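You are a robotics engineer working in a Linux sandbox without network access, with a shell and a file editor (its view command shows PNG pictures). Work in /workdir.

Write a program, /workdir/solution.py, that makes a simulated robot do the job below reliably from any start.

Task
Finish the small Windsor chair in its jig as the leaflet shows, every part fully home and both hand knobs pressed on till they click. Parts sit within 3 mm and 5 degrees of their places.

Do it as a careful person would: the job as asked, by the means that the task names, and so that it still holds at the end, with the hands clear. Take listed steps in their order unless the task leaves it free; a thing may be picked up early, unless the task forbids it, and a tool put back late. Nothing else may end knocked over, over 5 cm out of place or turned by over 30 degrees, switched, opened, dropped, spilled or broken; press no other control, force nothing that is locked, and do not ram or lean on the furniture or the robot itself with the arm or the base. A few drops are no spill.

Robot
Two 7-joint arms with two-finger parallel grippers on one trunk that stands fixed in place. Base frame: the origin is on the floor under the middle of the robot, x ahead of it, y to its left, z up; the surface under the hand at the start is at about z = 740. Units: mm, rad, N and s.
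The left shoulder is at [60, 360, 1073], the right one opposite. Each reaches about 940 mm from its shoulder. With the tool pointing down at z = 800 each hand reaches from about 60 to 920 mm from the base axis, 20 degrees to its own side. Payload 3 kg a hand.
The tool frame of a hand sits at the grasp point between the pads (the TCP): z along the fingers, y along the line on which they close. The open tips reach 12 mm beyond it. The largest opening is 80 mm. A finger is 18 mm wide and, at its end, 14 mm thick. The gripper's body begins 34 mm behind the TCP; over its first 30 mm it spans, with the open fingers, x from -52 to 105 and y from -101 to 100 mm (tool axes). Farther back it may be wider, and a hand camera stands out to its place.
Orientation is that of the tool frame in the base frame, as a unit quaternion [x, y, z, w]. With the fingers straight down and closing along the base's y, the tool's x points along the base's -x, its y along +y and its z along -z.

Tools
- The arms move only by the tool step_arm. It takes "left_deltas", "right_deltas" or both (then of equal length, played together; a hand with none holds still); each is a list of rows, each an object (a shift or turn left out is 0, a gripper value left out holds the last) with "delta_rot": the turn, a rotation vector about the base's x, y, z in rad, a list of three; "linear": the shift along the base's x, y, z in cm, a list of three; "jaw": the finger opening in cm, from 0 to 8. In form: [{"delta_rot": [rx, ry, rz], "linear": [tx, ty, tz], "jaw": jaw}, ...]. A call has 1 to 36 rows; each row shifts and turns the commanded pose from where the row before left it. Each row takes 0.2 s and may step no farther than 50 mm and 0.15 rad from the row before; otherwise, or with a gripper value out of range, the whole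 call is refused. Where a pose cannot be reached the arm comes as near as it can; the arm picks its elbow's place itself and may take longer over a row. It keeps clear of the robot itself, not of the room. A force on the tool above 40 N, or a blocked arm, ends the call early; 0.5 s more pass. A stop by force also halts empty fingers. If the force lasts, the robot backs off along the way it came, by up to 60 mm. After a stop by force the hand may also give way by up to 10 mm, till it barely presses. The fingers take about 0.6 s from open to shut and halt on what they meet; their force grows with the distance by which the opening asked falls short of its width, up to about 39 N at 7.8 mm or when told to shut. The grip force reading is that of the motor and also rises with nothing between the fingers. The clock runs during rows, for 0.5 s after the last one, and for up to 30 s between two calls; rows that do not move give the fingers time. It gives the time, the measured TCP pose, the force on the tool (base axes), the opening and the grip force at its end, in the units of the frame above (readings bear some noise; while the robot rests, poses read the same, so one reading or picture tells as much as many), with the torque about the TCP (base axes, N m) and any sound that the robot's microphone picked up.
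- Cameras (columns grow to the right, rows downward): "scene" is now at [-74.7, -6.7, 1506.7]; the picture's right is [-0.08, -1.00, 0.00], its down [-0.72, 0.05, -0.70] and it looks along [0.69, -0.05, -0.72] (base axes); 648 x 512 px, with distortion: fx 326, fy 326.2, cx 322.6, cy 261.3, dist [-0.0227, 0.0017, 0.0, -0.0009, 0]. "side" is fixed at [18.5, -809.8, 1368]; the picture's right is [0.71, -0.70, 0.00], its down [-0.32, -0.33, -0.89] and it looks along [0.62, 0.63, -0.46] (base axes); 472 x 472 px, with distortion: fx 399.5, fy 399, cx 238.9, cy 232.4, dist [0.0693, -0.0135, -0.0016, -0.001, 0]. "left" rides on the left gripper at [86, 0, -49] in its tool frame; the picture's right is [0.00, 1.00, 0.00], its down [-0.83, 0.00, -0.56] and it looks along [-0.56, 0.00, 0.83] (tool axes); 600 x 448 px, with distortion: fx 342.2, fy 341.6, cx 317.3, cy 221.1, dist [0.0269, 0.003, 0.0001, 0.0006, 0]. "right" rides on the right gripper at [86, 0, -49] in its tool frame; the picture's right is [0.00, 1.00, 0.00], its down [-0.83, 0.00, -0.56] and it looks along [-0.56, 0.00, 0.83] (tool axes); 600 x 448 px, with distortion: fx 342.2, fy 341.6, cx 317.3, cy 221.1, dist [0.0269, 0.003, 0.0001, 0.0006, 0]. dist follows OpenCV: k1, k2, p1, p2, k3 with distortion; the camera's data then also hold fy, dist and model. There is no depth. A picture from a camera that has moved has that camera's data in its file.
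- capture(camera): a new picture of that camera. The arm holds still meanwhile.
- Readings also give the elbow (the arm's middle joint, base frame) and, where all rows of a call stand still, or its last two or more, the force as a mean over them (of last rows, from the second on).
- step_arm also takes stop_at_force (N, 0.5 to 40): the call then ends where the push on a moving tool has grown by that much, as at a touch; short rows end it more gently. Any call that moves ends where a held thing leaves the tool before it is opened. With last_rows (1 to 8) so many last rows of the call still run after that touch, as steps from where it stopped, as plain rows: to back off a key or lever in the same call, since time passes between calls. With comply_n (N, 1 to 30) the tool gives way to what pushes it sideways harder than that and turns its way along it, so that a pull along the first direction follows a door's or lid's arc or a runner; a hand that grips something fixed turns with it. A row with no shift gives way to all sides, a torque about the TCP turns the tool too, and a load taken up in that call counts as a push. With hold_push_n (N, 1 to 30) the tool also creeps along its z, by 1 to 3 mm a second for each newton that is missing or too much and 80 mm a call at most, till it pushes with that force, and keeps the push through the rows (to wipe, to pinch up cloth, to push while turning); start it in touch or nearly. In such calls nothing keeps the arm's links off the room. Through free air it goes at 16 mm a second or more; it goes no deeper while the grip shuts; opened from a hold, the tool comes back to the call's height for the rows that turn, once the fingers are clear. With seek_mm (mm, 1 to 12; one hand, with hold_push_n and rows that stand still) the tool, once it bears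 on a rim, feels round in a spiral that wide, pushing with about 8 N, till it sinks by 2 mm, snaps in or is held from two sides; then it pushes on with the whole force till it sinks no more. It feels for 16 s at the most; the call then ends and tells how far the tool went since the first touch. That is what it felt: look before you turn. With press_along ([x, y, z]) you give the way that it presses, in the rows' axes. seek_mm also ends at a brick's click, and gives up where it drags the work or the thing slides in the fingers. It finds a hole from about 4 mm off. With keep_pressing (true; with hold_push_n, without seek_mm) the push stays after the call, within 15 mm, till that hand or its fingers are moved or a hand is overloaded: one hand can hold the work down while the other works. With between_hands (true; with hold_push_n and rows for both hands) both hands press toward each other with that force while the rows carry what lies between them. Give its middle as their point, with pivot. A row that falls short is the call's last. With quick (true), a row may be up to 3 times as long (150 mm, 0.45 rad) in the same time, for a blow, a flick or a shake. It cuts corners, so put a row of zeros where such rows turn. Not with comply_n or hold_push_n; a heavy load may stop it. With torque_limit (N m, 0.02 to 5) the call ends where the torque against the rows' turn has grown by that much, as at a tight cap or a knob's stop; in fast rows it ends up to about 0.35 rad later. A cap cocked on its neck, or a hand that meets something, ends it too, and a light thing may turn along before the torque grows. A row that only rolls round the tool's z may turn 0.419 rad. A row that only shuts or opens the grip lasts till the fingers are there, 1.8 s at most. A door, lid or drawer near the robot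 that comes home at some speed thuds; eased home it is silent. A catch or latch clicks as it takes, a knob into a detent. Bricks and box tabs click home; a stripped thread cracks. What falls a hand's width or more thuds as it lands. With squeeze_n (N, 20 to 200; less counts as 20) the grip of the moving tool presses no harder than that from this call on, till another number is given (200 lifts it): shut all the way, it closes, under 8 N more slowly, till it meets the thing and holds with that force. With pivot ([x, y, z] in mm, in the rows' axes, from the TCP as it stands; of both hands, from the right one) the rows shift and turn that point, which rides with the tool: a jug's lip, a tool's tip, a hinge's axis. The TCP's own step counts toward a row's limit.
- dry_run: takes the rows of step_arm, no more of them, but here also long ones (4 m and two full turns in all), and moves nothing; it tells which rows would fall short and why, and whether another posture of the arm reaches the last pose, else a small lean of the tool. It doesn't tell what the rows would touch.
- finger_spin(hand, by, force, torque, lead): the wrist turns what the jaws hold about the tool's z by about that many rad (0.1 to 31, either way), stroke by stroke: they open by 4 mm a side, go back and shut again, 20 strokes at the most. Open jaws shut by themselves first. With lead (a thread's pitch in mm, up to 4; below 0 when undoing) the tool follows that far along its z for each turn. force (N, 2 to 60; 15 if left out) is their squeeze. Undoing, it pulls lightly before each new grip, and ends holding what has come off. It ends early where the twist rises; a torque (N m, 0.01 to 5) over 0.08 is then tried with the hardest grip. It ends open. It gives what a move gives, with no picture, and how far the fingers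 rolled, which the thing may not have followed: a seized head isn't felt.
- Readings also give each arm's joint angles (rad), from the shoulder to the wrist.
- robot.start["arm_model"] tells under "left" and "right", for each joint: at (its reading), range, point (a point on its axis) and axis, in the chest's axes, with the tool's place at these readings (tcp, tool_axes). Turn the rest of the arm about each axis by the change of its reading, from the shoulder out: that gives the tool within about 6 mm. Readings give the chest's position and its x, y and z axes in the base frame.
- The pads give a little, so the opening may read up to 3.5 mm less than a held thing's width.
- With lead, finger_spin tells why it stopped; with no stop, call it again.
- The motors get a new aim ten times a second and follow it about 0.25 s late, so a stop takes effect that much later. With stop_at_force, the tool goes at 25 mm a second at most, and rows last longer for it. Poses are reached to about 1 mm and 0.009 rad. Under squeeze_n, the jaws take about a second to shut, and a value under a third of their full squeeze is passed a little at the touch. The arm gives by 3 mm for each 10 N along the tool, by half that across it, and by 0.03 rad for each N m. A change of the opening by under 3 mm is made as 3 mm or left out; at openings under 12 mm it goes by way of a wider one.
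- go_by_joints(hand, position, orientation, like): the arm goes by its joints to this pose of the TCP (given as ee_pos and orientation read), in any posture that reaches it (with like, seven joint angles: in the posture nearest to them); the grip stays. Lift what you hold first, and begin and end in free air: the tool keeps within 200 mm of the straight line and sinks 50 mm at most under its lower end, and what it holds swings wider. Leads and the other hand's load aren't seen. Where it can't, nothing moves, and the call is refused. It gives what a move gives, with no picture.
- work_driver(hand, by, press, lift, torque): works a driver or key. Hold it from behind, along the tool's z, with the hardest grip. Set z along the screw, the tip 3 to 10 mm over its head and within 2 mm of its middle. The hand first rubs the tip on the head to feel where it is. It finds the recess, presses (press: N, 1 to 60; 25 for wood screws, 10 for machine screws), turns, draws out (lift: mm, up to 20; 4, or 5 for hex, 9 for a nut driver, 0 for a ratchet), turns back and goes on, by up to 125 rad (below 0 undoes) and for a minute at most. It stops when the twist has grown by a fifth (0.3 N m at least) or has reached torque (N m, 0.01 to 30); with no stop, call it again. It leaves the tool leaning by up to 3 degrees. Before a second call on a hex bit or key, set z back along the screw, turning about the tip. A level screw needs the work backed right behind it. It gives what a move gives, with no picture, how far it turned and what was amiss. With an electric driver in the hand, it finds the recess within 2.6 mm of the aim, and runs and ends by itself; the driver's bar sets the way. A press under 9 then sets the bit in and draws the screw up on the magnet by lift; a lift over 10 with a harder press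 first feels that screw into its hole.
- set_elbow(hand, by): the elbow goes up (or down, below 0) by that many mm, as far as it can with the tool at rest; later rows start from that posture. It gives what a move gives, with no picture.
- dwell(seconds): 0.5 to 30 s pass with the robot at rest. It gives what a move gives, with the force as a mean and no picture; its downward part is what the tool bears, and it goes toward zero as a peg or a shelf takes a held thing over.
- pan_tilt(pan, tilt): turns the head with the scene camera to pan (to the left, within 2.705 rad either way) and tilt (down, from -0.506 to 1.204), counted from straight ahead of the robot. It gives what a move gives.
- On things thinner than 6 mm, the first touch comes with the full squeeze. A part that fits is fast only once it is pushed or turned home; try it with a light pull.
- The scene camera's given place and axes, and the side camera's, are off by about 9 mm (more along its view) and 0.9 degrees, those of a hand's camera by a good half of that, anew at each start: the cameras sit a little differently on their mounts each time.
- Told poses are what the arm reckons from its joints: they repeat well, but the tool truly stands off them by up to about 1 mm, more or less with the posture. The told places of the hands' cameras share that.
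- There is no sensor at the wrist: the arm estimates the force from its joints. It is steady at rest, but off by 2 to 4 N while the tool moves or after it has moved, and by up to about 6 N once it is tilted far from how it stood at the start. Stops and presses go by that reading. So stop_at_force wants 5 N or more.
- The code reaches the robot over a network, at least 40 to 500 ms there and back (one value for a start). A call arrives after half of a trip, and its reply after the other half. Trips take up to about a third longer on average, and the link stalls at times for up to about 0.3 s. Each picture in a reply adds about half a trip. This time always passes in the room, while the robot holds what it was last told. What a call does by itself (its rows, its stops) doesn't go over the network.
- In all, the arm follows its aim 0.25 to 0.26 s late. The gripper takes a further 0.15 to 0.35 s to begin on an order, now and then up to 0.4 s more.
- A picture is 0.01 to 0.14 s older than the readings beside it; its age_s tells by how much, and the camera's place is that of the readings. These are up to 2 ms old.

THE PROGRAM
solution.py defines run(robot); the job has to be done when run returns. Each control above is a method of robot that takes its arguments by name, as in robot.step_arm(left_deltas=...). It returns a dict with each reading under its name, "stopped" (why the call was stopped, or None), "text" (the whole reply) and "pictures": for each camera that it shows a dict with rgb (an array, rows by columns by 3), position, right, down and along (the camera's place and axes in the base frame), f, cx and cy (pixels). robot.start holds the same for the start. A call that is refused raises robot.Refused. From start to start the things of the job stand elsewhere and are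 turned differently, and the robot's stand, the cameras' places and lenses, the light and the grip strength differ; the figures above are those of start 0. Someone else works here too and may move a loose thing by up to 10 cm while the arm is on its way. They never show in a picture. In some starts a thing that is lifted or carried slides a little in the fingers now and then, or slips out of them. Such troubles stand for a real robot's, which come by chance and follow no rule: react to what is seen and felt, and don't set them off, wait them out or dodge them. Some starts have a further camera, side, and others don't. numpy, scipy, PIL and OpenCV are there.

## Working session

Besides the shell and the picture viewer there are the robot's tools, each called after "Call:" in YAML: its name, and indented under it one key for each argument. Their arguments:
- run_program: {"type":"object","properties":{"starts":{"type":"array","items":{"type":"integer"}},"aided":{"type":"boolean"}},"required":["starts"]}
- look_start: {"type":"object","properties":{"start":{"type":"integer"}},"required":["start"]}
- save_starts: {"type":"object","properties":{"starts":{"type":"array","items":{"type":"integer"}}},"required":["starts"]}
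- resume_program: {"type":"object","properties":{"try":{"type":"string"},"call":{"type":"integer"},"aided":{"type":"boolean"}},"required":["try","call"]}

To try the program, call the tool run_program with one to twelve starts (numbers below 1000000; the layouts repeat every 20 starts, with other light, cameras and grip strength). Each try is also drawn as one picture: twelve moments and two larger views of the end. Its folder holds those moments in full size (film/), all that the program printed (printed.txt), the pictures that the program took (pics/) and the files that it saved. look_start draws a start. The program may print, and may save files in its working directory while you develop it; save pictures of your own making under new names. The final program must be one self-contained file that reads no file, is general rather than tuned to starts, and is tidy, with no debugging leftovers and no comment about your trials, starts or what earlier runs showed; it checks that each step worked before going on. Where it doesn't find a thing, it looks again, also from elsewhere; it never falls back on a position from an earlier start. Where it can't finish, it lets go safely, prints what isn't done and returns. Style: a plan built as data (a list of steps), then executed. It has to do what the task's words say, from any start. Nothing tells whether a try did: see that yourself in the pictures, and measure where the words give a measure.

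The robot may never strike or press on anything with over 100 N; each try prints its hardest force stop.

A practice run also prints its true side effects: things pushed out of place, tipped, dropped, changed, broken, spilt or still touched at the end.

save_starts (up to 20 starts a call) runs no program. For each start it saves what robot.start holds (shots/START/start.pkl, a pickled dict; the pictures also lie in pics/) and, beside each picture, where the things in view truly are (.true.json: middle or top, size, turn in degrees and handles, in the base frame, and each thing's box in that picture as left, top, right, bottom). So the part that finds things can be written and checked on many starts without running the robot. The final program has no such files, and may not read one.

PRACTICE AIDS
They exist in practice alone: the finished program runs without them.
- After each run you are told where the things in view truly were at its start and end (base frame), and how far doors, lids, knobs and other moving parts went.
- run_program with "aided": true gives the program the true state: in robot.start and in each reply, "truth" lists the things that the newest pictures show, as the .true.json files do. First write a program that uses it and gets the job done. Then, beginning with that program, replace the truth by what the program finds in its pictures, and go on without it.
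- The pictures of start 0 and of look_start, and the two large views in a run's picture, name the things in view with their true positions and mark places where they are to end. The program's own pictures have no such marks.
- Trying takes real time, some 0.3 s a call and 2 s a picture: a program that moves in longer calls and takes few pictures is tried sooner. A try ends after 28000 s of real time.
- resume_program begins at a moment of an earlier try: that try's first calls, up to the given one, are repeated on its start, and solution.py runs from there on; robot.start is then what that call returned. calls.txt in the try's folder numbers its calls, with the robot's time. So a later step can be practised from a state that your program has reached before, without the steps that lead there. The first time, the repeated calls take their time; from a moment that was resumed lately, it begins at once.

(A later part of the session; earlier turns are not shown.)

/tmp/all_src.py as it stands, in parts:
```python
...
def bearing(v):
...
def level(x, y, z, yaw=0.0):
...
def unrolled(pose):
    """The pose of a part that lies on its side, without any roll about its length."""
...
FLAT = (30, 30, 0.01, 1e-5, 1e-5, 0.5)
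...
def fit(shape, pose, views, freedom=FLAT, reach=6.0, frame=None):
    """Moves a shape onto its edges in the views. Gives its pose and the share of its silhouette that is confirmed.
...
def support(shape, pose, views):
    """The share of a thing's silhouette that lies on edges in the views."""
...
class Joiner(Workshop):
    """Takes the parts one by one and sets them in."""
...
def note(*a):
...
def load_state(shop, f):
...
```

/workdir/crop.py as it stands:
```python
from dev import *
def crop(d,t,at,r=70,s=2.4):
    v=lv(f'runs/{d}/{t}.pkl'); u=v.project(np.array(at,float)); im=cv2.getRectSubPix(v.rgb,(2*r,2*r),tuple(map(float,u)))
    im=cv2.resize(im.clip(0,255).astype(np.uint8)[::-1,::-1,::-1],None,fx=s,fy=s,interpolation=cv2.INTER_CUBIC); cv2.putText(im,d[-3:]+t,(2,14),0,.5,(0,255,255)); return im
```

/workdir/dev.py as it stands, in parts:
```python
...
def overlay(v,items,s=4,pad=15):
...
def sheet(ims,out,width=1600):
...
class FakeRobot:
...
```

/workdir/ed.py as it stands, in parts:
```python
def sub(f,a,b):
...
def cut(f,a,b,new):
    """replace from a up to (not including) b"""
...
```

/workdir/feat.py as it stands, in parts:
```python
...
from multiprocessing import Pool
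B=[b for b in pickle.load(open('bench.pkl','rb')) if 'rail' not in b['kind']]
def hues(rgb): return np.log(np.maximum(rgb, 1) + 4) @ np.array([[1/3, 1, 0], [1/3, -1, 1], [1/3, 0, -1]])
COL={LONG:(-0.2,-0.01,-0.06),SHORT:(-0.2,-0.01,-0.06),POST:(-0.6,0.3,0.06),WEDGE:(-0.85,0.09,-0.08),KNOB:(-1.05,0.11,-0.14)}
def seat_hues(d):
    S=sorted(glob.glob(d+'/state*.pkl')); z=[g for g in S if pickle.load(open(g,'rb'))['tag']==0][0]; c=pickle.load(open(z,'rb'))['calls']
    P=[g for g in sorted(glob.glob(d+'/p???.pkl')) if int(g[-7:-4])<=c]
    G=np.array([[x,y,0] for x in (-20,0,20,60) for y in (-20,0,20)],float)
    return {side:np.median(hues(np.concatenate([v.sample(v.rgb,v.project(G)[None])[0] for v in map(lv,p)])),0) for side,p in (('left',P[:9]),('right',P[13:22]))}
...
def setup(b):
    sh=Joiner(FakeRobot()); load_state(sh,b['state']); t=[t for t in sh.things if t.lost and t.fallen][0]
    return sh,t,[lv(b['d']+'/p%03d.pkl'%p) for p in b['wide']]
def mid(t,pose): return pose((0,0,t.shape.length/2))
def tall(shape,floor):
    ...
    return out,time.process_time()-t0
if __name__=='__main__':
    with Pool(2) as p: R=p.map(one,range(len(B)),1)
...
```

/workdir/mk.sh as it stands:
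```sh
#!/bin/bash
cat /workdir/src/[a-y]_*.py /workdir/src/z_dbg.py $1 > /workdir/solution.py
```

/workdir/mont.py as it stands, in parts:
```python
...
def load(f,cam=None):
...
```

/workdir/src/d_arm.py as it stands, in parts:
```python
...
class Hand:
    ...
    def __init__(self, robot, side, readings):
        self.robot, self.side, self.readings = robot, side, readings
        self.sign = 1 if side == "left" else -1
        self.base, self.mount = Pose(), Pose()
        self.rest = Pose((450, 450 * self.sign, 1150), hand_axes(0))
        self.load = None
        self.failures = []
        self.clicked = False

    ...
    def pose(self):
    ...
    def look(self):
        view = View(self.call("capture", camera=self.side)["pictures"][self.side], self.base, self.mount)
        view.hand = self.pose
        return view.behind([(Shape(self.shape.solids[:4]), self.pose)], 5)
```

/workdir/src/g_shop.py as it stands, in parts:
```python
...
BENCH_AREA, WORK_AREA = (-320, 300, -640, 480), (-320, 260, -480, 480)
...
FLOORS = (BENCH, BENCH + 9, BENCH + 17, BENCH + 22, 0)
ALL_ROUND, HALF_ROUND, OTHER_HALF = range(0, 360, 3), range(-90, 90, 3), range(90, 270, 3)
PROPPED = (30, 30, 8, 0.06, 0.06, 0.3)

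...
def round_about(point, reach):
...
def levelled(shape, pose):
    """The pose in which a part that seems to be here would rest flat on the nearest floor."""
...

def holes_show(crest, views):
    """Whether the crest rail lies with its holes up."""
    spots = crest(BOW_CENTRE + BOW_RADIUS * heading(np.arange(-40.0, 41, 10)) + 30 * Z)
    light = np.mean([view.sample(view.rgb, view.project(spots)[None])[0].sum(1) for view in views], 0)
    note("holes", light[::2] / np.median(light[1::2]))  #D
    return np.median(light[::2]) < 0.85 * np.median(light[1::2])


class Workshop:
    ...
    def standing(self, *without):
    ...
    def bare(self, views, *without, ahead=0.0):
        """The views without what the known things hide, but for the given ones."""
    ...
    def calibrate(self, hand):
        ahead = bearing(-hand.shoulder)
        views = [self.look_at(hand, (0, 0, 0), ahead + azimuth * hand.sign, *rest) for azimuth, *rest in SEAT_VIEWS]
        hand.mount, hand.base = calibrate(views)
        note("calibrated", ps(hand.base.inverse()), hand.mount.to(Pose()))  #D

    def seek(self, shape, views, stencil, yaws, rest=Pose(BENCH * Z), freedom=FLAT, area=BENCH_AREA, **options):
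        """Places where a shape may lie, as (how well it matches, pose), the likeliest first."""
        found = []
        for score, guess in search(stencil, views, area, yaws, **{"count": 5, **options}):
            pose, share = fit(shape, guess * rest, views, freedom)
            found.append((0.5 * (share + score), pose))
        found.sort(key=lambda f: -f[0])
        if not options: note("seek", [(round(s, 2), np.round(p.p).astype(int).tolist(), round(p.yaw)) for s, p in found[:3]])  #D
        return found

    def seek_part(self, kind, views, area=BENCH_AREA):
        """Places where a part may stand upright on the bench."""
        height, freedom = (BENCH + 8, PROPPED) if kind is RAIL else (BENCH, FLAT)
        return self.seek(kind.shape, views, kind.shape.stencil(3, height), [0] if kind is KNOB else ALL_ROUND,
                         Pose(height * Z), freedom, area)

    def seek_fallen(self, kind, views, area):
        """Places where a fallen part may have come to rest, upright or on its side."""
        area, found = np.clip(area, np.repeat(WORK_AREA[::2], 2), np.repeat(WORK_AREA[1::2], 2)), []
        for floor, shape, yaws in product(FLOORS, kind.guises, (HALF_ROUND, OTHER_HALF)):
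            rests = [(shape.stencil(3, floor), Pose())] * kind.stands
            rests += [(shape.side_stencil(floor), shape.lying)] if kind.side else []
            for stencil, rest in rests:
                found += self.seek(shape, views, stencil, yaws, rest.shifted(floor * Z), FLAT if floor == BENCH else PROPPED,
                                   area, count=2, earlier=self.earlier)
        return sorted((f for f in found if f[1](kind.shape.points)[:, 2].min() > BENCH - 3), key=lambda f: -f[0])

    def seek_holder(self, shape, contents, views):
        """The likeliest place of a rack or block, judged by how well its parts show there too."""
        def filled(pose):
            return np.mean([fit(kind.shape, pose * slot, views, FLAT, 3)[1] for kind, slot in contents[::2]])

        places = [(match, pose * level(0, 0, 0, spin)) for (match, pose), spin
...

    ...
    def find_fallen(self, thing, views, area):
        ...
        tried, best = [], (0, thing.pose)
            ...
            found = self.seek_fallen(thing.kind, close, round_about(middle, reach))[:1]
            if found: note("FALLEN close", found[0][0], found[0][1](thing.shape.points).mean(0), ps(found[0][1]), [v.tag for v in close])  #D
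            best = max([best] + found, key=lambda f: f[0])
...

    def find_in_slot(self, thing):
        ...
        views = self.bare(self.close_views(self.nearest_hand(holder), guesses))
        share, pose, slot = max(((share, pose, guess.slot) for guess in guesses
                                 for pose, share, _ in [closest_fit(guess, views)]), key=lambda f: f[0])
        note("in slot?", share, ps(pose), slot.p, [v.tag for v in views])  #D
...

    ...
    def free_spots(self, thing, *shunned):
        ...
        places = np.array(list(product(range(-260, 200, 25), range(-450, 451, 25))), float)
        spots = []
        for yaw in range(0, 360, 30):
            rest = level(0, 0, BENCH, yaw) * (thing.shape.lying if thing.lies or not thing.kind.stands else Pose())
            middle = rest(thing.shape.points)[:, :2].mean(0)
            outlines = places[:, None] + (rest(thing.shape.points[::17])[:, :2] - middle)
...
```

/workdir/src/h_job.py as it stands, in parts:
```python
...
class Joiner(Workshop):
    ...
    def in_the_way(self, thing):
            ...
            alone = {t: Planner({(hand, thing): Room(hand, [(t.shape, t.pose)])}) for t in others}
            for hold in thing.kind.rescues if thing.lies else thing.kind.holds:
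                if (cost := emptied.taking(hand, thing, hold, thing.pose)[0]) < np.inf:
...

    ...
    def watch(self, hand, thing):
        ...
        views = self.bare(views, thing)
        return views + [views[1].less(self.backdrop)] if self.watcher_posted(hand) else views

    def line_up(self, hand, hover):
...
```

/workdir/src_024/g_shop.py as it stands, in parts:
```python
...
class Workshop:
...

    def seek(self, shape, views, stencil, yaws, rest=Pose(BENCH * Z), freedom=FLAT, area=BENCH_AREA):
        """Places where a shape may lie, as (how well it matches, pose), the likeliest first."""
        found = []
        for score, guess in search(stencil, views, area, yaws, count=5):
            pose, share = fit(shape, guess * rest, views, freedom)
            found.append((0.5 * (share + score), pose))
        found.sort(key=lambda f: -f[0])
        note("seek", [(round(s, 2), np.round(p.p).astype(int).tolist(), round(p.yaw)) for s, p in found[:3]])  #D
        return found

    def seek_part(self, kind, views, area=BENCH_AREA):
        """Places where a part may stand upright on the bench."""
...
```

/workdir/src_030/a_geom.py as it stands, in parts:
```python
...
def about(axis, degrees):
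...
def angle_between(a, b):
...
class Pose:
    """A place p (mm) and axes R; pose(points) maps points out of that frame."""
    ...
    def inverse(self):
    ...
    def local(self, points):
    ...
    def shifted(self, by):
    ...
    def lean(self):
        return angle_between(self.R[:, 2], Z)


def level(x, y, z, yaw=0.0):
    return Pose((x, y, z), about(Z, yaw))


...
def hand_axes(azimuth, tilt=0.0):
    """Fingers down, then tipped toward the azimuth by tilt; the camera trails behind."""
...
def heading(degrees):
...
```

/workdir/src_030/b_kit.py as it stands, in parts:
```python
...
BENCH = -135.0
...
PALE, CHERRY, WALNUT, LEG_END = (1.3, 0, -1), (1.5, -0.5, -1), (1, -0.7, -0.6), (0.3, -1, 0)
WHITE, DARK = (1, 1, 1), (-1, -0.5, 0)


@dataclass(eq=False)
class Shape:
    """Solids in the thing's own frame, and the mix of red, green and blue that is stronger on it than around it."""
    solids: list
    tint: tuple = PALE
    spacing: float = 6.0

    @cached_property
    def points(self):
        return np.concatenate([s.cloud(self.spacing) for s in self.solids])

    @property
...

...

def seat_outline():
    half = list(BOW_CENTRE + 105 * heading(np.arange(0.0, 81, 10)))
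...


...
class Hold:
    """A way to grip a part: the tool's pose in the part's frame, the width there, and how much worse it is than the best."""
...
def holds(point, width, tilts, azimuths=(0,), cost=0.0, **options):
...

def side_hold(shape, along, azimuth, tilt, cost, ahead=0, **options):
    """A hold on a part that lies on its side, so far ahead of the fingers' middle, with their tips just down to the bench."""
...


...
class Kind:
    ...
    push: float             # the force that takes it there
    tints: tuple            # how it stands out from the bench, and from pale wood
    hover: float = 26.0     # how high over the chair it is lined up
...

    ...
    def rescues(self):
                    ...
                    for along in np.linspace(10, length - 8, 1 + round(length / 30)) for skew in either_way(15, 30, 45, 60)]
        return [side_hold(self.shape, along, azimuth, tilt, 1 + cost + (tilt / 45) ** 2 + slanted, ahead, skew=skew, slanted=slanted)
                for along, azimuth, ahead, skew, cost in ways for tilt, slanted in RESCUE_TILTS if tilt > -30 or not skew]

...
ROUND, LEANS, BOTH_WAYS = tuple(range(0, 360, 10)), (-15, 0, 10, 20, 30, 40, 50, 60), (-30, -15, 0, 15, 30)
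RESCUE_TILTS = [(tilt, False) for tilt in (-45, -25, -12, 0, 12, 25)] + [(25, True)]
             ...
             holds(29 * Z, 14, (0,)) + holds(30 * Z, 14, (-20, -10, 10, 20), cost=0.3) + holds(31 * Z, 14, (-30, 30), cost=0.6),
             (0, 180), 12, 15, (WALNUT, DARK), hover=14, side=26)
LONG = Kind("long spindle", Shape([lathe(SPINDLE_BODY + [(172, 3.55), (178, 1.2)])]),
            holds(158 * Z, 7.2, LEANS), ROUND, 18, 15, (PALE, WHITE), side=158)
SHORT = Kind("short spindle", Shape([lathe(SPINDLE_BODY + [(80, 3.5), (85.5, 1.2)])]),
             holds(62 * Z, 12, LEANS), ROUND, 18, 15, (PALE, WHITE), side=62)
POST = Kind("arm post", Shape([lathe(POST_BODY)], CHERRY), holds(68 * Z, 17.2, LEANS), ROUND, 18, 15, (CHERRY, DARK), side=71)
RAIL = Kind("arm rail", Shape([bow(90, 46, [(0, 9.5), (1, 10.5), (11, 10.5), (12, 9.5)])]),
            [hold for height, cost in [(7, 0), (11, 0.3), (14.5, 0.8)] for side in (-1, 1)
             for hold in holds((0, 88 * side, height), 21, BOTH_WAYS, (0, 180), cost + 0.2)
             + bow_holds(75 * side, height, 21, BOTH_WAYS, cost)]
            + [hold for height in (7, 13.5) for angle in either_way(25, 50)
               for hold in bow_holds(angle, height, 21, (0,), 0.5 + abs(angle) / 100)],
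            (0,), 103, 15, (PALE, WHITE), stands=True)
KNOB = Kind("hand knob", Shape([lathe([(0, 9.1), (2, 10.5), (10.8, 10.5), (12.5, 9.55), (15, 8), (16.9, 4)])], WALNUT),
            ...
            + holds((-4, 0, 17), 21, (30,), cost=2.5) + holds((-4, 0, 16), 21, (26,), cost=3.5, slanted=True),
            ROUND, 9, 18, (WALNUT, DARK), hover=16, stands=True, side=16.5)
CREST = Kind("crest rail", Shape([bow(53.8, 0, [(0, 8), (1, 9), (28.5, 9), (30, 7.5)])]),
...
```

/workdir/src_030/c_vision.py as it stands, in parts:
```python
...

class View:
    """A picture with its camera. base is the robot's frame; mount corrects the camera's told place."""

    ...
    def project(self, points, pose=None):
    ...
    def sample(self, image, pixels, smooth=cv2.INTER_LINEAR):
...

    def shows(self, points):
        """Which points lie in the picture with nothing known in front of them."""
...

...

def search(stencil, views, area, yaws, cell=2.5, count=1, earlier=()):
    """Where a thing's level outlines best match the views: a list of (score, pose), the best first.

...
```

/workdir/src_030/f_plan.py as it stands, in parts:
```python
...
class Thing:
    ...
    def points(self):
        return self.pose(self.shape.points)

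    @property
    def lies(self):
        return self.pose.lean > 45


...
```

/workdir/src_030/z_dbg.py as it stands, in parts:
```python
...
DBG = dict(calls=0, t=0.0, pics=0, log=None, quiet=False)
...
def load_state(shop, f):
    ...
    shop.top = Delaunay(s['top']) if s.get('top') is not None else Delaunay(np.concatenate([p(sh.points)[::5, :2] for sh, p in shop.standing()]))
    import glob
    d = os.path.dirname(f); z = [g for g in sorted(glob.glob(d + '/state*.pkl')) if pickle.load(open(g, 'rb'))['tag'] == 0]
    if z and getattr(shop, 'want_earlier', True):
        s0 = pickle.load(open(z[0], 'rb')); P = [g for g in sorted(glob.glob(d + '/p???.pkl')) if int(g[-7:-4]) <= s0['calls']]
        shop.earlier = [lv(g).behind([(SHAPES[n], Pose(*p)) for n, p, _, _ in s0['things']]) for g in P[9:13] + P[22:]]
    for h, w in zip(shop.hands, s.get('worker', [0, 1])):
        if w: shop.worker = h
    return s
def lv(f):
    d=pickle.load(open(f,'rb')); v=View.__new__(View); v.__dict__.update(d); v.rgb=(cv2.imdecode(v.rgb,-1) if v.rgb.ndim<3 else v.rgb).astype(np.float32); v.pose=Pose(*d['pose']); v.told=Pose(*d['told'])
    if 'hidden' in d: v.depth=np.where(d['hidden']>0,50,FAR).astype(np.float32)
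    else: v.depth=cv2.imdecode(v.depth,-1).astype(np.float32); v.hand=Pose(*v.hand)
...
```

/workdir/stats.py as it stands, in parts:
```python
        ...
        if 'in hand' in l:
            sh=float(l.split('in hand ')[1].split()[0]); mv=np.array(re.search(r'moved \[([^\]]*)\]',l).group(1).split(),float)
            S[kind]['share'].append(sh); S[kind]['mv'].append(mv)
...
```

View /workdir/v/a.png

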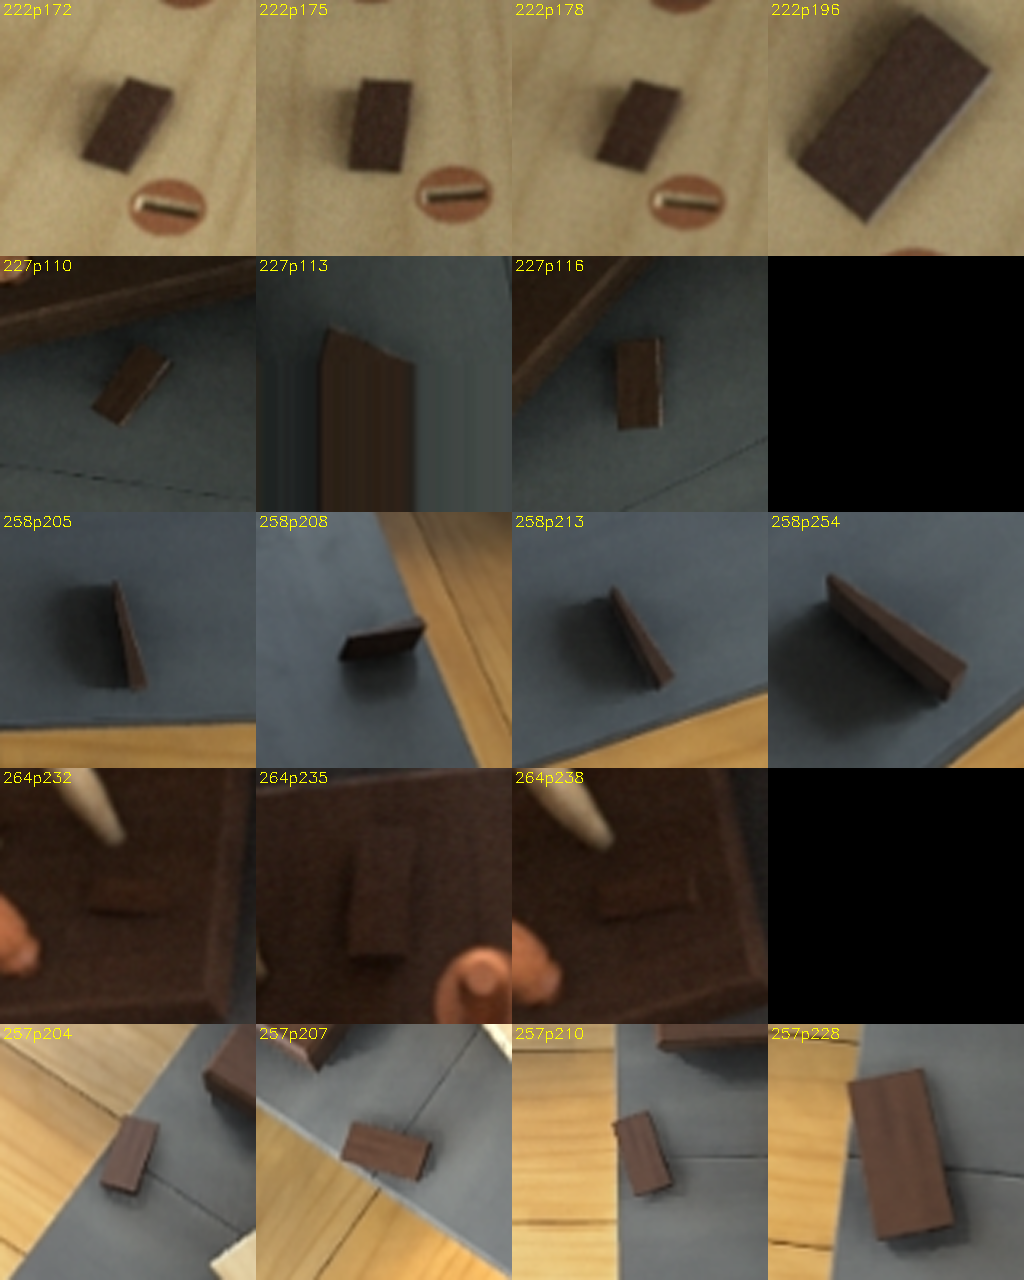

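```bash
cd /workdir && cat > t.py <<'E'
from ed import *
# ---- kit
cut('b_kit.py','''    @cached_property
    def lying(self):''','''def seat_outline''','''    def resting(self, R):
        """The pose in which the thing, turned like this, rests on the origin."""
        points = self.points @ R.T
        return Pose(-np.r_[(R @ Z)[:2] * self.length / 2, points[:, 2].min()], R)

    @cached_property
    def lying(self):
        """The pose in which a slender thing rests on its side."""
        return min((self.resting(about(Y, tilt)) for tilt in np.arange(85, 95, 0.25)),
                   key=lambda pose: pose(self.points)[:, 2].mean())

    def rest_stencil(self, rest, height):
        """Level outlines of a thing that rests like this at this height: one if it is low, more if it stands tall."""
        rings = rest.shifted(height * Z)(self.solids[0].rings)
        if rest.lies:
            left, right = (rings[np.arange(len(rings)), (side * rings[..., 1]).argmax(1)] for side in (1, -1))
            outline = np.vstack([right, left[::-1]])
            return [(outline * (1, 1, 0) + outline[:, 2].mean() * Z, self.tint)]
        return [(ring[::int(rest.R[2, 2])], self.tint) for ring in (rings[2:-2:2] if self.length > 40 else rings[3:4])]


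''')
sub('a_geom.py','''        return angle_between(self.R[:, 2], Z)
''','''        return angle_between(self.R[:, 2], Z)

    @property
    def lies(self):
        return 45 < self.lean < 135
''')
sub('b_kit.py','''WHITE, DARK = (1, 1, 1), (-1, -0.5, 0)
''','''WHITE, DARK = (1, 1, 1), (-1, -0.5, 0)


@dataclass
class Wood:
    """How a wood stands out from the bench and from pale wood, and by how much its hues differ from the seat's."""
    tints: tuple
    hues: tuple


PALE_WOOD = Wood((PALE, WHITE), (-0.2, -0.01, -0.06))
CHERRY_WOOD = Wood((CHERRY, DARK), (-0.6, 0.3, 0.05))
WALNUT_WOOD = Wood((WALNUT, DARK), (-1.0, 0.11, -0.1))
''')
cut('b_kit.py','''def side_hold(''','''@dataclass(eq=False)
class Kind''','''def side_hold(shape, rest, along, azimuth, tilt, cost, ahead=0, **options):
    """A hold on a part that rests on its side, so far ahead of the fingers' middle, with their tips just down to the bench."""
    axes, points = hand_axes(azimuth, tilt), rest(shape.points)
    middle = rest(along * Z) * X - ahead * heading(float(azimuth))
    tool = Pose(middle + (np.abs(axes[2]) @ (9, 0, 12) + 0.3) * Z, axes)
    between = np.abs((points - middle) @ heading(float(azimuth))) < 9
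    return Hold(rest.inverse() * tool, 2 * np.abs(tool.local(points[between])[:, 1]).max(), cost, **options)


''')
cut('b_kit.py','''    tints: tuple            # how it stands out from the bench, and from pale''','''    @cached_property
    def rescues''','''    wood: Wood
    hover: float = 26.0     # how high over the chair it is lined up
    stands: bool = False    # whether it can be set down upright on the bench
    side: float = None      # where along its z it is gripped, if it can rest on its side
    odd_rests: tuple = (np.eye(3),)     # how else it may be turned after a fall

    def __post_init__(self):
        shape = self.shape
        self.guises = [replace(shape, tint=tint) for tint in self.wood.tints]
        self.rests = [shape.lying] * bool(self.side) + [shape.resting(R) for R in self.odd_rests]
        for rest, (tilt, cost) in product(self.rests, [(-45, 3), (-35, 3.5)]):
            if rest.lies:
                self.holds.append(side_hold(shape, rest, self.side, 0, tilt, cost))
            elif rest.lean > 90:
                self.holds.append(side_hold(shape, shape.lying, shape.length - self.side, 180, tilt, cost))

''')
sub('b_kit.py','''        return [side_hold(self.shape, along, azimuth, tilt, 1 + cost + (tilt / 45) ** 2 + slanted, ahead, skew=skew, slanted=slanted)
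                for along, azimuth, ahead, skew, cost in ways for tilt, slanted in RESCUE_TILTS if tilt > -30 or not skew]''',
'''        return [side_hold(self.shape, rest, along, azimuth, tilt, 1 + cost + (tilt / 45) ** 2 + slanted, ahead, skew=skew, slanted=slanted)
                for rest in self.rests if rest.lies for along, azimuth, ahead, skew, cost in ways
                for tilt, slanted in RESCUE_TILTS if tilt > -30 or not skew]''')
s=open('src/b_kit.py').read()
s=s.replace('15, (WALNUT, DARK), hover=14, side=26)','15, WALNUT_WOOD, hover=14, side=26, odd_rests=(about(X, 90) @ about(Y, 90),))').replace('(PALE, WHITE), side','PALE_WOOD, side').replace('(PALE, WHITE), stands','PALE_WOOD, stands').replace('(CHERRY, DARK), side','CHERRY_WOOD, side').replace('(WALNUT, DARK), hover=16, stands=True, side=16.5)','WALNUT_WOOD, hover=16, stands=True, side=16.5, odd_rests=(np.eye(3), about(X, 180)))')
open('src/b_kit.py','w').write(s)
# ---- vision
sub('c_vision.py','''class View:''','''def hues(rgb):
    """The logarithms of brightness, of red over green and of green over blue."""
    return np.log(np.maximum(rgb, 1) + 4) @ np.array([[1 / 3, 1, 0], [1 / 3, -1, 1], [1 / 3, 0, -1]])


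class View:''')
sub('c_vision.py','''    def shows(self, points):''','''    def colours(self, points, inward=0):
        """The hues at these points, or so many pixels aside from them."""
        return hues(self.sample(self.rgb, (self.project(points) + inward)[None])[0])

    def shows(self, points):''')
sub('c_vision.py','''def search(''','''def likeness(kind, pose, views):
    """How well, from 0 to 1, the inside of a part's silhouette has the colour of its wood."""
    off = [np.full((1, 3), 9.0)]
    for view in views:
        points, normals = view.outline(kind.shape, pose)
        if len(points):
            inset = max(2.5, 3 * view.focal[0] / np.linalg.norm(pose.p - view.pose.p))
            off.append(view.colours(pose(points), -inset * normals) - view.seat_hues - kind.wood.hues)
    return min(1.0, 2.2 * np.exp(-0.5 * ((np.concatenate(off) / (0.5, 0.07, 0.1)) ** 2).sum(1)).mean())


def search(''')
sub('d_arm.py','''        view.hand = self.pose
''','''        view.hand, view.seat_hues = self.pose, self.seat_hues
''')
sub('d_arm.py','''        self.base, self.mount = Pose(), Pose()
''','''        self.base, self.mount, self.seat_hues = Pose(), Pose(), None
''')
sub('g_shop.py','''        hand.mount, hand.base = calibrate(views)
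''','''        hand.mount, hand.base = calibrate(views)
        plain_wood = np.array(list(product((-20, 0, 20, 60), (-20, 0, 20), [0])))
        hand.seat_hues = np.median(np.concatenate([view.colours(plain_wood) for view in views]), 0)
''')
# ---- planning
sub('f_plan.py','''        return self.pose(self.shape.points)

    @property
    def lies(self):
        return self.pose.lean > 45
''','''        return self.pose(self.shape.points)
''')
for f in ('f_plan.py','g_shop.py','h_job.py'):
    s=open('src/'+f).read(); open('src/'+f,'w').write(s.replace('thing.lies','thing.pose.lies'))
sub('z_dbg.py','''    import glob
''','''    import glob
    z = [g for g in sorted(glob.glob(os.path.dirname(f) + '/state*.pkl')) if pickle.load(open(g, 'rb'))['tag'] == 0]
    if z:
        c = pickle.load(open(z[0], 'rb'))['calls']; P = [g for g in sorted(glob.glob(os.path.dirname(f) + '/p???.pkl')) if int(g[-7:-4]) <= c]
        G = np.array(list(product((-20, 0, 20, 60), (-20, 0, 20), [0])))
        for h, p in zip(shop.hands, (P[:9], P[13:22])): h.seat_hues = DBG[h.side] = np.median(np.concatenate([lv(g).colours(G) for g in p]), 0)
''')
sub('z_dbg.py','''    return v
''' if False else '''    if 'hidden' in d:''','''    if getattr(v,'seat_hues',None) is None: v.seat_hues=DBG.get(v.side)
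    if 'hidden' in d:''')
E
python t.py; grep -n "lies\|levelled\|side_stencil\|\.tints" src/*.py | cut -c1-200
```

```text
src/a_geom.py:97:    def lies(self):
src/a_geom.py:106:    """The pose of a part that lies on its side, without any roll about its length."""
src/b_kit.py:4:# The seat's frame lies in its top, midway between the legs; x points to the back of the chair.
src/b_kit.py:68:        if rest.lies:
src/b_kit.py:102:    skew: float = 0.0       # by how many degrees the shutting fingers first turn a part that lies askew between them
src/b_kit.py:159:        self.guises = [replace(shape, tint=tint) for tint in self.wood.tints]
src/b_kit.py:162:            if rest.lies:
src/b_kit.py:169:        """Holds for getting a part that lies on its side out into the open."""
src/b_kit.py:178:                for rest in self.rests if rest.lies for along, azimuth, ahead, skew, cost in ways
src/c_vision.py:52:        """This view without what lies behind the given (shape, pose) pairs, or up to so far ahead of them."""
src/c_vision.py:117:        # The lens blurs light, not pixel values, so the edge lies where the light falls off fastest.
src/c_vision.py:161:def likeliest(shape, guesses, views):
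src/c_vision.py:162:    """Of (penalty, pose) guesses that differ little from the first, the pose whose silhouette lies best on edges."""
src/c_vision.py:178:    """The share of a thing's silhouette that lies on edges in the views."""
src/f_plan.py:207:                   for hold in (thing.kind.rescues if thing.pose.lies and not final else thing.kind.holds)]
src/g_shop.py:24:def levelled(shape, pose):
src/g_shop.py:35:        guesses.append((0.1, levelled(thing.shape, thing.pose) if thing.fallen else thing.pose, FLAT))
src/g_shop.py:36:    if thing.pose.lies:
src/g_shop.py:37:        guesses.append((0.07, levelled(thing.shape, thing.pose * Pose(thing.shape.length * Z, about(Y, 180))), FLAT))
src/g_shop.py:46:    """Whether the crest rail lies with its holes up."""
src/g_shop.py:188:        """Places where a shape may lie, as (how well it matches, pose), the likeliest first."""
src/g_shop.py:208:            rests += [(shape.side_stencil(floor), shape.lying)] if kind.side else []
src/g_shop.py:215:        """The likeliest place of a rack or block, judged by how well its parts show there too."""
src/g_shop.py:290:                thing.pose, thing.shape, thing.measured = unrolled(pose) if thing.pose.lies else pose, shape, True
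src/g_shop.py:326:        """Goes to the likeliest places in turn, till the part shows there clearly from close by."""
src/g_shop.py:338:            reach = 25 if thing.pose.lies else 25 + np.linalg.norm(middle - thing.pose.p)
src/g_shop.py:374:            rest = level(0, 0, BENCH, yaw) * (thing.shape.lying if thing.pose.lies or not thing.kind.stands else Pose())
src/h_job.py:38:    starts = [likeliest(kind.shape, [
src/h_job.py:72:            for hold in thing.kind.rescues if thing.pose.lies else thing.kind.holds:
src/h_job.py:312:            guess = likeliest(kind.shape, [(0.02 * (h > 1), grasp.goal.shifted((x, y, h))) for h, x, y
src/z_dbg.py:16:    if extra or r.get('stopped'): note('  !', h.side, control, h.pose.p, 'F', h.force, 'open', h.opening, str(extra).replace('the force on the tool changed by as much as was asked; the
```

```bash
cd /workdir && cat > t.py <<'E'
from ed import *
sub('b_kit.py','''    @cached_property
    def plain(self):''','''    @cached_property
    def centre(self):
        return (self.points.min(0) + self.points.max(0)) / 2

    @cached_property
    def plain(self):''')
cut('g_shop.py','''def levelled(''','''def holes_show''','''def settled(kind, pose):
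    """The poses in which a part that seems to be here could rest squarely on the nearest floor."""
    yaws = bearing(pose.R[:, 2]) + np.array([0, 180]) if pose.lies else [pose.yaw]
    for flat in (level(0, 0, 0, yaw) * rest for yaw in yaws for rest in kind.rests if rest.lies == pose.lies):
        x, y, z = pose(kind.shape.centre) - flat(kind.shape.centre)
        yield flat.shifted((x, y, min(FLOORS, key=lambda floor: abs(floor - z))))


def closest_fit(thing, views):
    """A part's pose, how well it shows and in which guise; it is taken to rest squarely unless it clearly leans."""
    guesses = [(0, thing.pose, PROPPED)] * (thing.kind is RAIL or thing.fallen or thing.holder is not None)
    if thing.kind is not RAIL:
        guesses += [(0.1, pose, FLAT) for pose in (settled(thing.kind, thing.pose) if thing.fallen else [thing.pose])]
    found = [(share + bonus, pose, share, shape) for (bonus, guess, freedom), reach, shape
             in product(guesses, (5, 11), thing.kind.guises if thing.fallen else [thing.shape])
             for pose, share in [fit(shape, guess, views, freedom, reach)]]
    if thing.fallen: note("  fits", [(round(f[0], 2), round(f[1].p[2], 1), round(f[1].lean)) for f in found[::2]])  #D
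    return max(found, key=lambda f: f[0])[1:]


''')
cut('g_shop.py','''    def seek(self, shape''','''    def seek_part(''','''    def seek(self, shape, views, stencil, yaws, rest=Pose(BENCH * Z), freedom=FLAT, area=BENCH_AREA):
        """Places where a shape may lie, as (how well it matches, pose), the likeliest first."""
        found = []
        for score, guess in search(stencil, views, area, yaws, count=5):
            pose, share = fit(shape, guess * rest, views, freedom)
            found.append((0.5 * (share + score), pose))
        found.sort(key=lambda f: -f[0])
        note("seek", [(round(s, 2), np.round(p.p).astype(int).tolist(), round(p.yaw)) for s, p in found[:3]])  #D
        return found

''')
cut('g_shop.py','''    def seek_fallen(''','''    def seek_holder(''','''    def credence(self, kind, pose, views):
        """How far to believe a match: the place must be in sight, have the part's colour and not have matched before."""
        shown = max(view.shows(pose(kind.shape.points) + 3 * Z).mean() for view in views)
        before = support(kind.shape, pose, self.earlier) * likeness(kind, pose, self.earlier)
        return min(1, 0.3 + shown) * min(1, 0.2 + likeness(kind, pose, views)) * min(1, 1.2 - before)

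    def seek_fallen(self, kind, views, area):
        """Places where a fallen part may have come to rest, as (how well it matches, pose), the likeliest first."""
        area, found = np.clip(area, np.repeat(WORK_AREA[::2], 2), np.repeat(WORK_AREA[1::2], 2)), []
        props = cKDTree(np.concatenate([pose(shape.points) for shape, pose in self.standing()]))
        for floor, shape, rest in product(FLOORS, kind.guises, kind.rests):
            for yaws in (HALF_ROUND, OTHER_HALF) if rest.lies or kind.spins is not ROUND else ([0],):
                for score, place in search(shape.rest_stencil(rest, floor), views, area, yaws, count=4, earlier=self.earlier):
                    guess = place * rest.shifted(floor * Z)
                    if floor < BENCH + 12 or props.query(guess(shape.points[::3]))[0].min() < 12:
                        pose, share = fit(shape, guess, views, FLAT if floor == BENCH else PROPPED)
                        if share > 0.35 and pose(shape.points)[:, 2].min() > BENCH - 3:
                            found.append(((0.35 * score + 0.65 * share) * self.credence(kind, pose, views), pose))
        return sorted(found, key=lambda f: -f[0])

''')
sub('g_shop.py','PROPPED = (30, 30, 8, 0.06, 0.06, 0.3)','PROPPED = (30, 30, 8, 0.08, 0.08, 0.3)')
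sub('g_shop.py','''thing.pose, thing.shape, thing.measured = unrolled(pose) if thing.pose.lies else pose, shape, True
''','''thing.pose = unrolled(pose) if pose.lies and thing.kind.spins is ROUND else pose
                thing.shape, thing.measured = shape, True
''')
sub('g_shop.py','''        spots = []
        for yaw in range(0, 360, 30):
            rest = level(0, 0, BENCH, yaw) * (thing.shape.lying if thing.pose.lies or not thing.kind.stands else Pose())
''','''        spots, upright = [], thing.kind.stands and thing.pose.lean < 45
        for yaw, rest in product(range(0, 360, 30), [Pose()] if upright else [r for r in thing.kind.rests if r.lies]):
            rest = level(0, 0, BENCH, yaw) * rest
''')
sub('g_shop.py','''        share, pose, slot = max(((share, pose, guess.slot) for guess in guesses
                                 for pose, share, _ in [closest_fit(guess, views)]), key=lambda f: f[0])''','''        share, pose, slot = max(((share * self.credence(thing.kind, pose, views), pose, guess.slot) for guess in guesses
                                 for pose, share, _ in [closest_fit(guess, views)]), key=lambda f: f[0])''')
E
python t.py; cat > mkbench.py <<'E'
from dev import *
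out=[]
for f in sorted(glob.glob('runs/0*/log.txt')):
    d=os.path.dirname(f); L=open(f).read().split('\n')
    if not any('TRUTH [' in l for l in L): continue
    last=None
    for i,l in enumerate(L):
        if 'RETRY' in l: last=(int(l[1:].split()[0]),l)
        if 'TRUTH' in l and last:
            call=int(l[1:].split()[0]); sf=f'{d}/state{last[0]:03d}.pkl'; msg=last[1]; last=None
            if not os.path.exists(sf) or not re.search('slipped|in its place|gripped',msg): continue
            sh=Joiner(FakeRobot()); sh.want_earlier=False
            try: load_state(sh,sf)
            except Exception as e: continue
            lost=[t for t in sh.things if t.lost and t.fallen]
            if len(lost)!=1: continue
            t=lost[0]; T=eval(l.split('TRUTH ')[1])
            known=[x.pose(x.shape.centre) for x in sh.things if x.kind is t.kind and x is not t]
            T=[x for x in T if min([np.linalg.norm(k-x[0]) for k in known]+[99])>9]
            pics=sorted(int(re.findall(r'p(\d+)\.pkl',g)[0]) for g in glob.glob(d+'/p[0-9]*.pkl'))
            wide=[p for p in pics if p<=call][-3:]
            close=[]
            for m in L[i+1:]:
                if 'RETRY' in m or '==' in m: break
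                if 'FALLEN?' in m: at=np.array(re.search(r'\[([^\]]*)\]',m[m.index('FALLEN?'):]).group(1).split(),float)
                if 'FALLEN close' in m: close.append((at,[int(x) for x in re.findall(r"'p(\d+)'",m)]))
            out.append(dict(d=d,state=sf,kind=t.kind.name,truth=T[0] if len(T)==1 else None,wide=wide,close=close))
pickle.dump(out,open('bench.pkl','wb'))
import collections; print(len(out),collections.Counter((o['kind'],o['truth'] is None) for o in out))
E
python mkbench.py; cat > bench.py <<'E'
from crop import *
from multiprocessing import Pool
B=pickle.load(open('bench.pkl','rb'))
def setup(b):
    sh=Joiner(FakeRobot()); load_state(sh,b['state']); t=[t for t in sh.things if t.lost and t.fallen][0]
    return sh,t,[lv(b['d']+'/p%03d.pkl'%p) for p in b['wide']]
def one(k):
    b=B[k]; sh,t,views=setup(b); T=np.array(b['truth'][0]) if b['truth'] else None; t0=time.process_time()
    far=lambda p: np.linalg.norm(p(t.shape.centre)-T) if T is not None else 99
    F=sh.seek_fallen(t.kind,sh.bare(views),round_about(t.points.mean(0) if t.kind.side else t.pose.p,180))
    good=[f for f in F if far(f[1])<14]; bad=[f for f in F if far(f[1])>40]
    s='%d %s %s t%s '%(k,b['d'][-3:],b['kind'][:5],b['truth'][2] if b['truth'] else '?')
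    s+=('T%.2f l%.0f'%(good[0][0],good[0][1].lean) if good else 'MISSED' if b['truth'] else '')+(' F%.2f'%bad[0][0] if bad else '')
    s+=(' !!' if b['truth'] and (not good or bad and bad[0][0]>good[0][0]) else '')+' close'
    for at,ps_ in b['close'][:4]:
        G=sh.seek_fallen(t.kind,sh.bare([lv(b['d']+'/p%03d.pkl'%p) for p in ps_]),round_about(at,25 if t.kind.side else 110))
        s+=' %s%.2f'%('?' if T is None else 'T' if far(G[0][1])<14 else 'F',G[0][0])+('/l%.0f'%G[0][1].lean if T is None else '') if G else ' -'
    return s.replace('0.','.')
if __name__=='__main__':
    ks=[int(a) for a in sys.argv[1:]] or range(len(B))
    with Pool(2) as p: print('; '.join(p.map(one,ks,1)))
E
time OMP_NUM_THREADS=1 python bench.py
```

```text
106 Counter({('hand knob', True): 22, ('crest rail', False): 19, ('arm rail', False): 18, ('wedge', False): 11, ('long spindle', False): 10, ('arm post', False): 10, ('short spindle', False): 8, ('wedge', True): 5, ('hand knob', False): 1, ('arm rail', True): 1, ('long spindle', True): 1})
Still running in the background as job /tmp/bash_jobs.1000/e2d5b906d8d3 (pid 11280).
```

```bash
cat /tmp/bash_jobs.1000/e2d5b906d8d3/stdout | tail -n +2; cat /tmp/bash_jobs.1000/e2d5b906d8d3/stderr
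```

```text
0 220 long  t91 T.68 l91 F.37 close T.70; 1 220 arm r t178 T.87 l0 F.24 close T.81; 2 220 hand  t?  F.87 close ?.24/l89 - ?.25/l90 ?.43/l0; 3 220 crest t0 T.89 l1 F.49 close T.91; 4 221 wedge t87 T.65 l86 F.17 close T.76; 5 221 arm p t91 T.78 l91 F.23 close T.82; 6 221 arm r t4 T.81 l4 F.30 close T.85; 7 221 hand  t?  F.67 close ?.59/l0; 8 221 hand  t?  F.43 close - ?.39/l91 ?.45/l91 -; 9 221 crest t0 T.86 l0 F.46 close T.68; 10 221 crest t180 MISSED !! close T.82; 11 222 wedge t87 T.70 l87 F.53 close T.85; 12 222 long  t91 T.93 l92 F.62 close T.93; 13 222 short t91 T.88 l91 F.37 close F.18 T.95; 14 222 arm r t0 T.94 l0 F.30 close F.56; 15 222 hand  t?  F.48 close ?.64/l179 ?.32/l91 ?.15/l90; 16 222 crest t0 T1.04 l0 F.69 close T.95; 17 222 crest t22 MISSED F.47 !! close; 18 223 wedge t87 T.86 l86 F.23 close T.83; 19 223 short t0 T.87 l0 F.44 close F.43 F.67 F.47; 20 223 arm p t91 T.91 l91 F.27 close T.88; 21 223 arm r t2 T.72 l2 F.27 close T.64; 22 223 hand  t?  F.88 close ?.20/l1 ?.24/l89 ?.35/l1; 23 223 crest t180 MISSED !! close T.84; 24 224 long  t92 T.99 l92 F.53 close T.99; 25 224 arm r t4 T.86 l5 F.27 close T.83; 26 224 crest t0 T.97 l0 F.55 close T.86; 27 225 wedge t?  F.78 close ?.72/l87; 28 225 short t0 T.61 l1 F.35 close - F.40 F.47 F.37; 29 225 arm r t2 T.90 l2 F.36 close T.86; 30 225 hand  t?  F.79 close ?.74/l3 ?.11/l1 ?.44/l90; 31 226 long  t91 T.71 l91 F.57 close T.71; 32 226 short t89 T.96 l89 F.43 close F.28 T.92; 33 226 arm p t91 T.82 l91 F.24 close T.84; 34 226 arm r t4 T.78 l0 F.18 close T.66 T.66 T.65; 35 227 wedge t87 MISSED F.37 !! close F.28 F.45 F.34 T.80; 36 227 wedge t87 T.81 l87 F.32 close T.72; 37 227 short t91 T1.01 l90 F.80 close T.95; 38 227 arm p t0 T.75 l0 F.26 close F.39 F.08 -; 39 227 arm r t4 T.88 l4 close T.83; 40 228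 wedge t87 T.67 l87 F.53 close T.65 F.24 F.19 F.16; 41 228 arm r t2 T.62 l0 F.44 close F.49 F.48; 42 228 hand  t?  F.83 close ?.83/l179; 43 228 crest t0 T.37 l0 F.24 close T.50; 44 229 long  t4 T.79 l4 F.39 close; 45 229 arm r t10 T.92 l10 F.38 close T.84; 46 229 hand  t0 T.86 l0 F.47 close T.84; 47 229 crest t137 MISSED F.41 !! close; 48 230 wedge t?  F.84 close ?.56/l94 -; 49 230 wedge t?  F.81 close ?.67/l87 ?.08/l90; 50 230 arm r t?  F.89 close ?.78/l4; 51 232 wedge t?  F.73 close ?.83/l87; 52 233 long  t?  F.75 close ?.76/l91; 53 257 wedge t87 T.71 l87 F.17 close T.83; 54 257 long  t95 T.90 l95 F.65 close T.92; 55 257 short t91 T.77 l91 F.80 !! close F.38 T.79; 56 257 arm p t73 T.70 l82 F.66 close F.24 T.51 F.16; 57 257 arm r t4 T.70 l0 F.27 close T.62; 58 257 hand  t?  F.87 close ?.83/l1; 59 257 hand  t?  F.45 close ?.14/l179 ?.34/l87 - ?.28/l90; 60 257 crest t0 T.84 l0 F.49 close T.84; 61 258 wedge t90 T.74 l90 F.47 close T.79 - -; 62 258 long  t92 T.95 l91 F.27 close T.95; 63 258 short t91 T.87 l92 F.37 close F.32 T.89; 64 258 arm r t0 T.88 l1 close T.85; 65 258 hand  t?  F.78 close ?.82/l178; 66 258 hand  t?  F.96 close ?.80/l179; 67 258 crest t0 T.89 l0 F.50 close T.92; 68 259 wedge t87 T.82 l88 F.44 close T.82; 69 259 arm p t0 T.76 l0 F.23 close F.14 F.09; 70 259 arm r t0 T.91 l0 close T.75; 71 259 hand  t?  F.87 close ?.84/l178; 72 259 hand  t?  F.52 close ?.82/l180; 73 259 hand  t?  F.72 close ?.59/l90 ?.44/l90 ?.28/l0; 74 259 hand  t?  F.61 close ?.58/l90; 75 259 hand  t?  F.35 close ?.28/l1 ?.14/l90 ?.26/l90; 76 259 crest t0 T.88 l0 F.55 close T.90; 77 259 crest t5 MISSED F.31 !! close; 78 260 wedge t87 T.99 l87 F.40 close T1.03; 79 260 wedge t?  F.55 close ?.44/l84 ?.29/l88 ?.27/l91; 80 260 short t91 T.96 l92 F.62 close T.93; 81 260 arm r t4 T.84 l4 close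 T.63; 82 260 hand  t?  F.77 close ?.77/l0; 83 260 crest t0 T.89 l3 F.57 close T.82; 84 261 long  t101 T.76 l101 F.43 close F.50; 85 261 arm p t91 T.88 l91 F.30 close T.91; 86 261 arm r t5 T.78 l5 close T.66; 87 261 hand  t?  F.78 close ?.61/l0 ?.30/l90; 88 261 crest t0 T.95 l0 F.52 close T.82; 89 262 arm p t0 T.71 l0 F.10 close F.19 F.10 - F.10; 90 262 arm r t0 T.61 l0 F.23 close F.50; 91 262 hand  t?  F.77 close ?.79/l2 ?.35/l90 -; 92 262 hand  t?  F.22 close ?.29/l91 ?.25/l90 ?.22/l90; 93 262 crest t0 T.87 l0 F.44 close T.82; 94 262 crest t90 MISSED F.41 !! close F.42; 95 263 arm p t91 T.81 l91 F.54 close T.96; 96 263 arm r t2 T.69 l2 close F.44; 97 263 hand  t?  F.99 close ?.98/l1; 98 263 crest t0 T.89 l0 F.58 close T.92; 99 264 wedge t87 MISSED F.50 !! close F.18 F.16 F.22 F.19; 100 264 long  t91 T.84 l91 F.08 close T.93; 101 264 long  t91 T.65 l91 F.51 close T.67 T.65 F.56; 102 264 arm p t107 T.58 l97 F.26 close T.66 T.64; 103 264 arm r t2 T.83 l0 F.46 close T.75; 104 264 hand  t?  F.75 close ?.54/l90 -; 105 264 crest t0 T.78 l0 F.44 close T.81

real	14m22.746s
user	28m6.775s
sys	0m1.429s
```

```bash
cd /workdir && cat > t.py <<'E'
from bench import *
def one(k):
    b=B[k]; sh,t,_=setup(b); at,ps_=b['close'][0]; V=sh.bare([lv(b['d']+'/p%03d.pkl'%p) for p in ps_])
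    G=sh.seek_fallen(t.kind,V,round_about(at,25 if t.kind.side else 70)); m,p=G[0]; K=t.kind
    t.pose=p; p2,s2,sh2=closest_fit(t,V)
    print(k,K.name,'m%.2f'%m,'sup%.2f'%support(K.shape,p,V),'col%.2f'%likeness(K,p,V),'shown%.2f'%max(v.shows(p(K.shape.points)+3*Z).mean() for v in V),'old%.2f*%.2f'%(support(K.shape,p,sh.earlier),likeness(K,p,sh.earlier)),np.round(p(K.shape.centre)),b['truth'] and b['truth'][0],'-> %.2f l%.0f'%(s2,p2.lean),flush=True)
    ims=[overlay(v,[(sh2,p2)],3 if K.side else 1,8) for v in V[::2]]
    ims=[cv2.resize(np.ascontiguousarray(i),None,fx=190/i.shape[0],fy=190/i.shape[0]) for i in ims]; cv2.putText(ims[0],str(k),(2,16),0,.6,(0,255,255),2); return np.hstack(ims)
if __name__=='__main__':
    DBG['log']=None; os.chdir('/workdir')
    with Pool(2) as p: sheet(p.map(one,[7,73,74,87,104,15,65,71,58,91,30,82,48,14,41,90,96,43,19],1),'v/a.png',1400)
E
OMP_NUM_THREADS=1 python t.py; rm -f log.txt
```

```text
7 hand knob m0.59 sup0.88 col0.55 shown1.00 old0.11*0.00 [-151.   68. -127.] None -> 0.89 l0
73 hand knob m0.59 sup0.80 col0.60 shown0.94 old0.17*0.08 [ -94.  131. -125.] None -> 0.90 l90
87 hand knob m0.61 sup0.84 col0.60 shown1.00 old0.00*0.00 [-150.   85. -127.] None -> 0.85 l0
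74 hand knob m0.58 sup0.90 col0.51 shown0.95 old0.20*0.08 [ -94.  131. -125.] None -> 0.91 l90
15 hand knob m0.64 sup0.60 col0.85 shown1.00 old0.13*0.05 [-25. -24.   8.] None -> 0.59 l180
104 hand knob m0.54 sup0.49 col0.77 shown1.00 old0.26*0.00 [-159. -405. -125.] None -> 0.65 l87
71 hand knob m0.84 sup0.87 col1.00 shown1.00 old0.26*0.01 [  26. -249. -127.] None -> 0.85 l180
65 hand knob m0.82 sup0.85 col0.68 shown0.92 old0.16*0.04 [-72.  63.   5.] None -> 0.88 l0
58 hand knob m0.83 sup0.90 col1.00 shown1.00 old0.08*0.00 [ -69. -163. -123.] None -> 0.88 l180
91 hand knob m0.79 sup0.96 col1.00 shown1.00 old0.18*0.07 [ -83. -193.  -97.] None -> 0.97 l2
30 hand knob m0.74 sup0.87 col1.00 shown1.00 old0.10*0.00 [ -89. -150. -127.] None -> 0.88 l3
82 hand knob m0.77 sup0.83 col1.00 shown1.00 old0.06*0.00 [ -69. -156. -127.] None -> 0.84 l0
48 wedge m0.56 sup0.95 col1.00 shown0.50 old0.52*0.03 [ -94.  362. -123.] None -> 0.95 l96
14 arm rail m0.56 sup0.60 col0.82 shown1.00 old0.39*0.38 [  74. -335. -118.] [82.2, -317.3, -117.2] -> 0.63 l0
41 arm rail m0.49 sup0.49 col0.80 shown0.98 old0.30*0.14 [ 114. -284. -129.] [100.6, -266.3, -126.0] -> 0.63 l1
90 arm rail m0.50 sup0.57 col0.76 shown1.00 old0.44*0.47 [  74. -334. -118.] [83.1, -315.7, -116.3] -> 0.59 l0
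96 arm rail m0.44 sup0.60 col1.00 shown0.99 old0.19*0.39 [  52. -367. -126.] [68.7, -358.7, -126.3] -> 0.64 l2
43 crest rail m0.24 sup0.57 col0.23 shown1.00 old0.21*0.00 [-138. -297. -120.] [-116.5, -323.1, -120.0] -> 0.69 l2
19 short spindle m0.43 sup0.55 col1.00 shown1.00 old0.39*1.00 [-135.  319. -104.] [36.8, 280.3, -70.2] -> 0.68 l91
```

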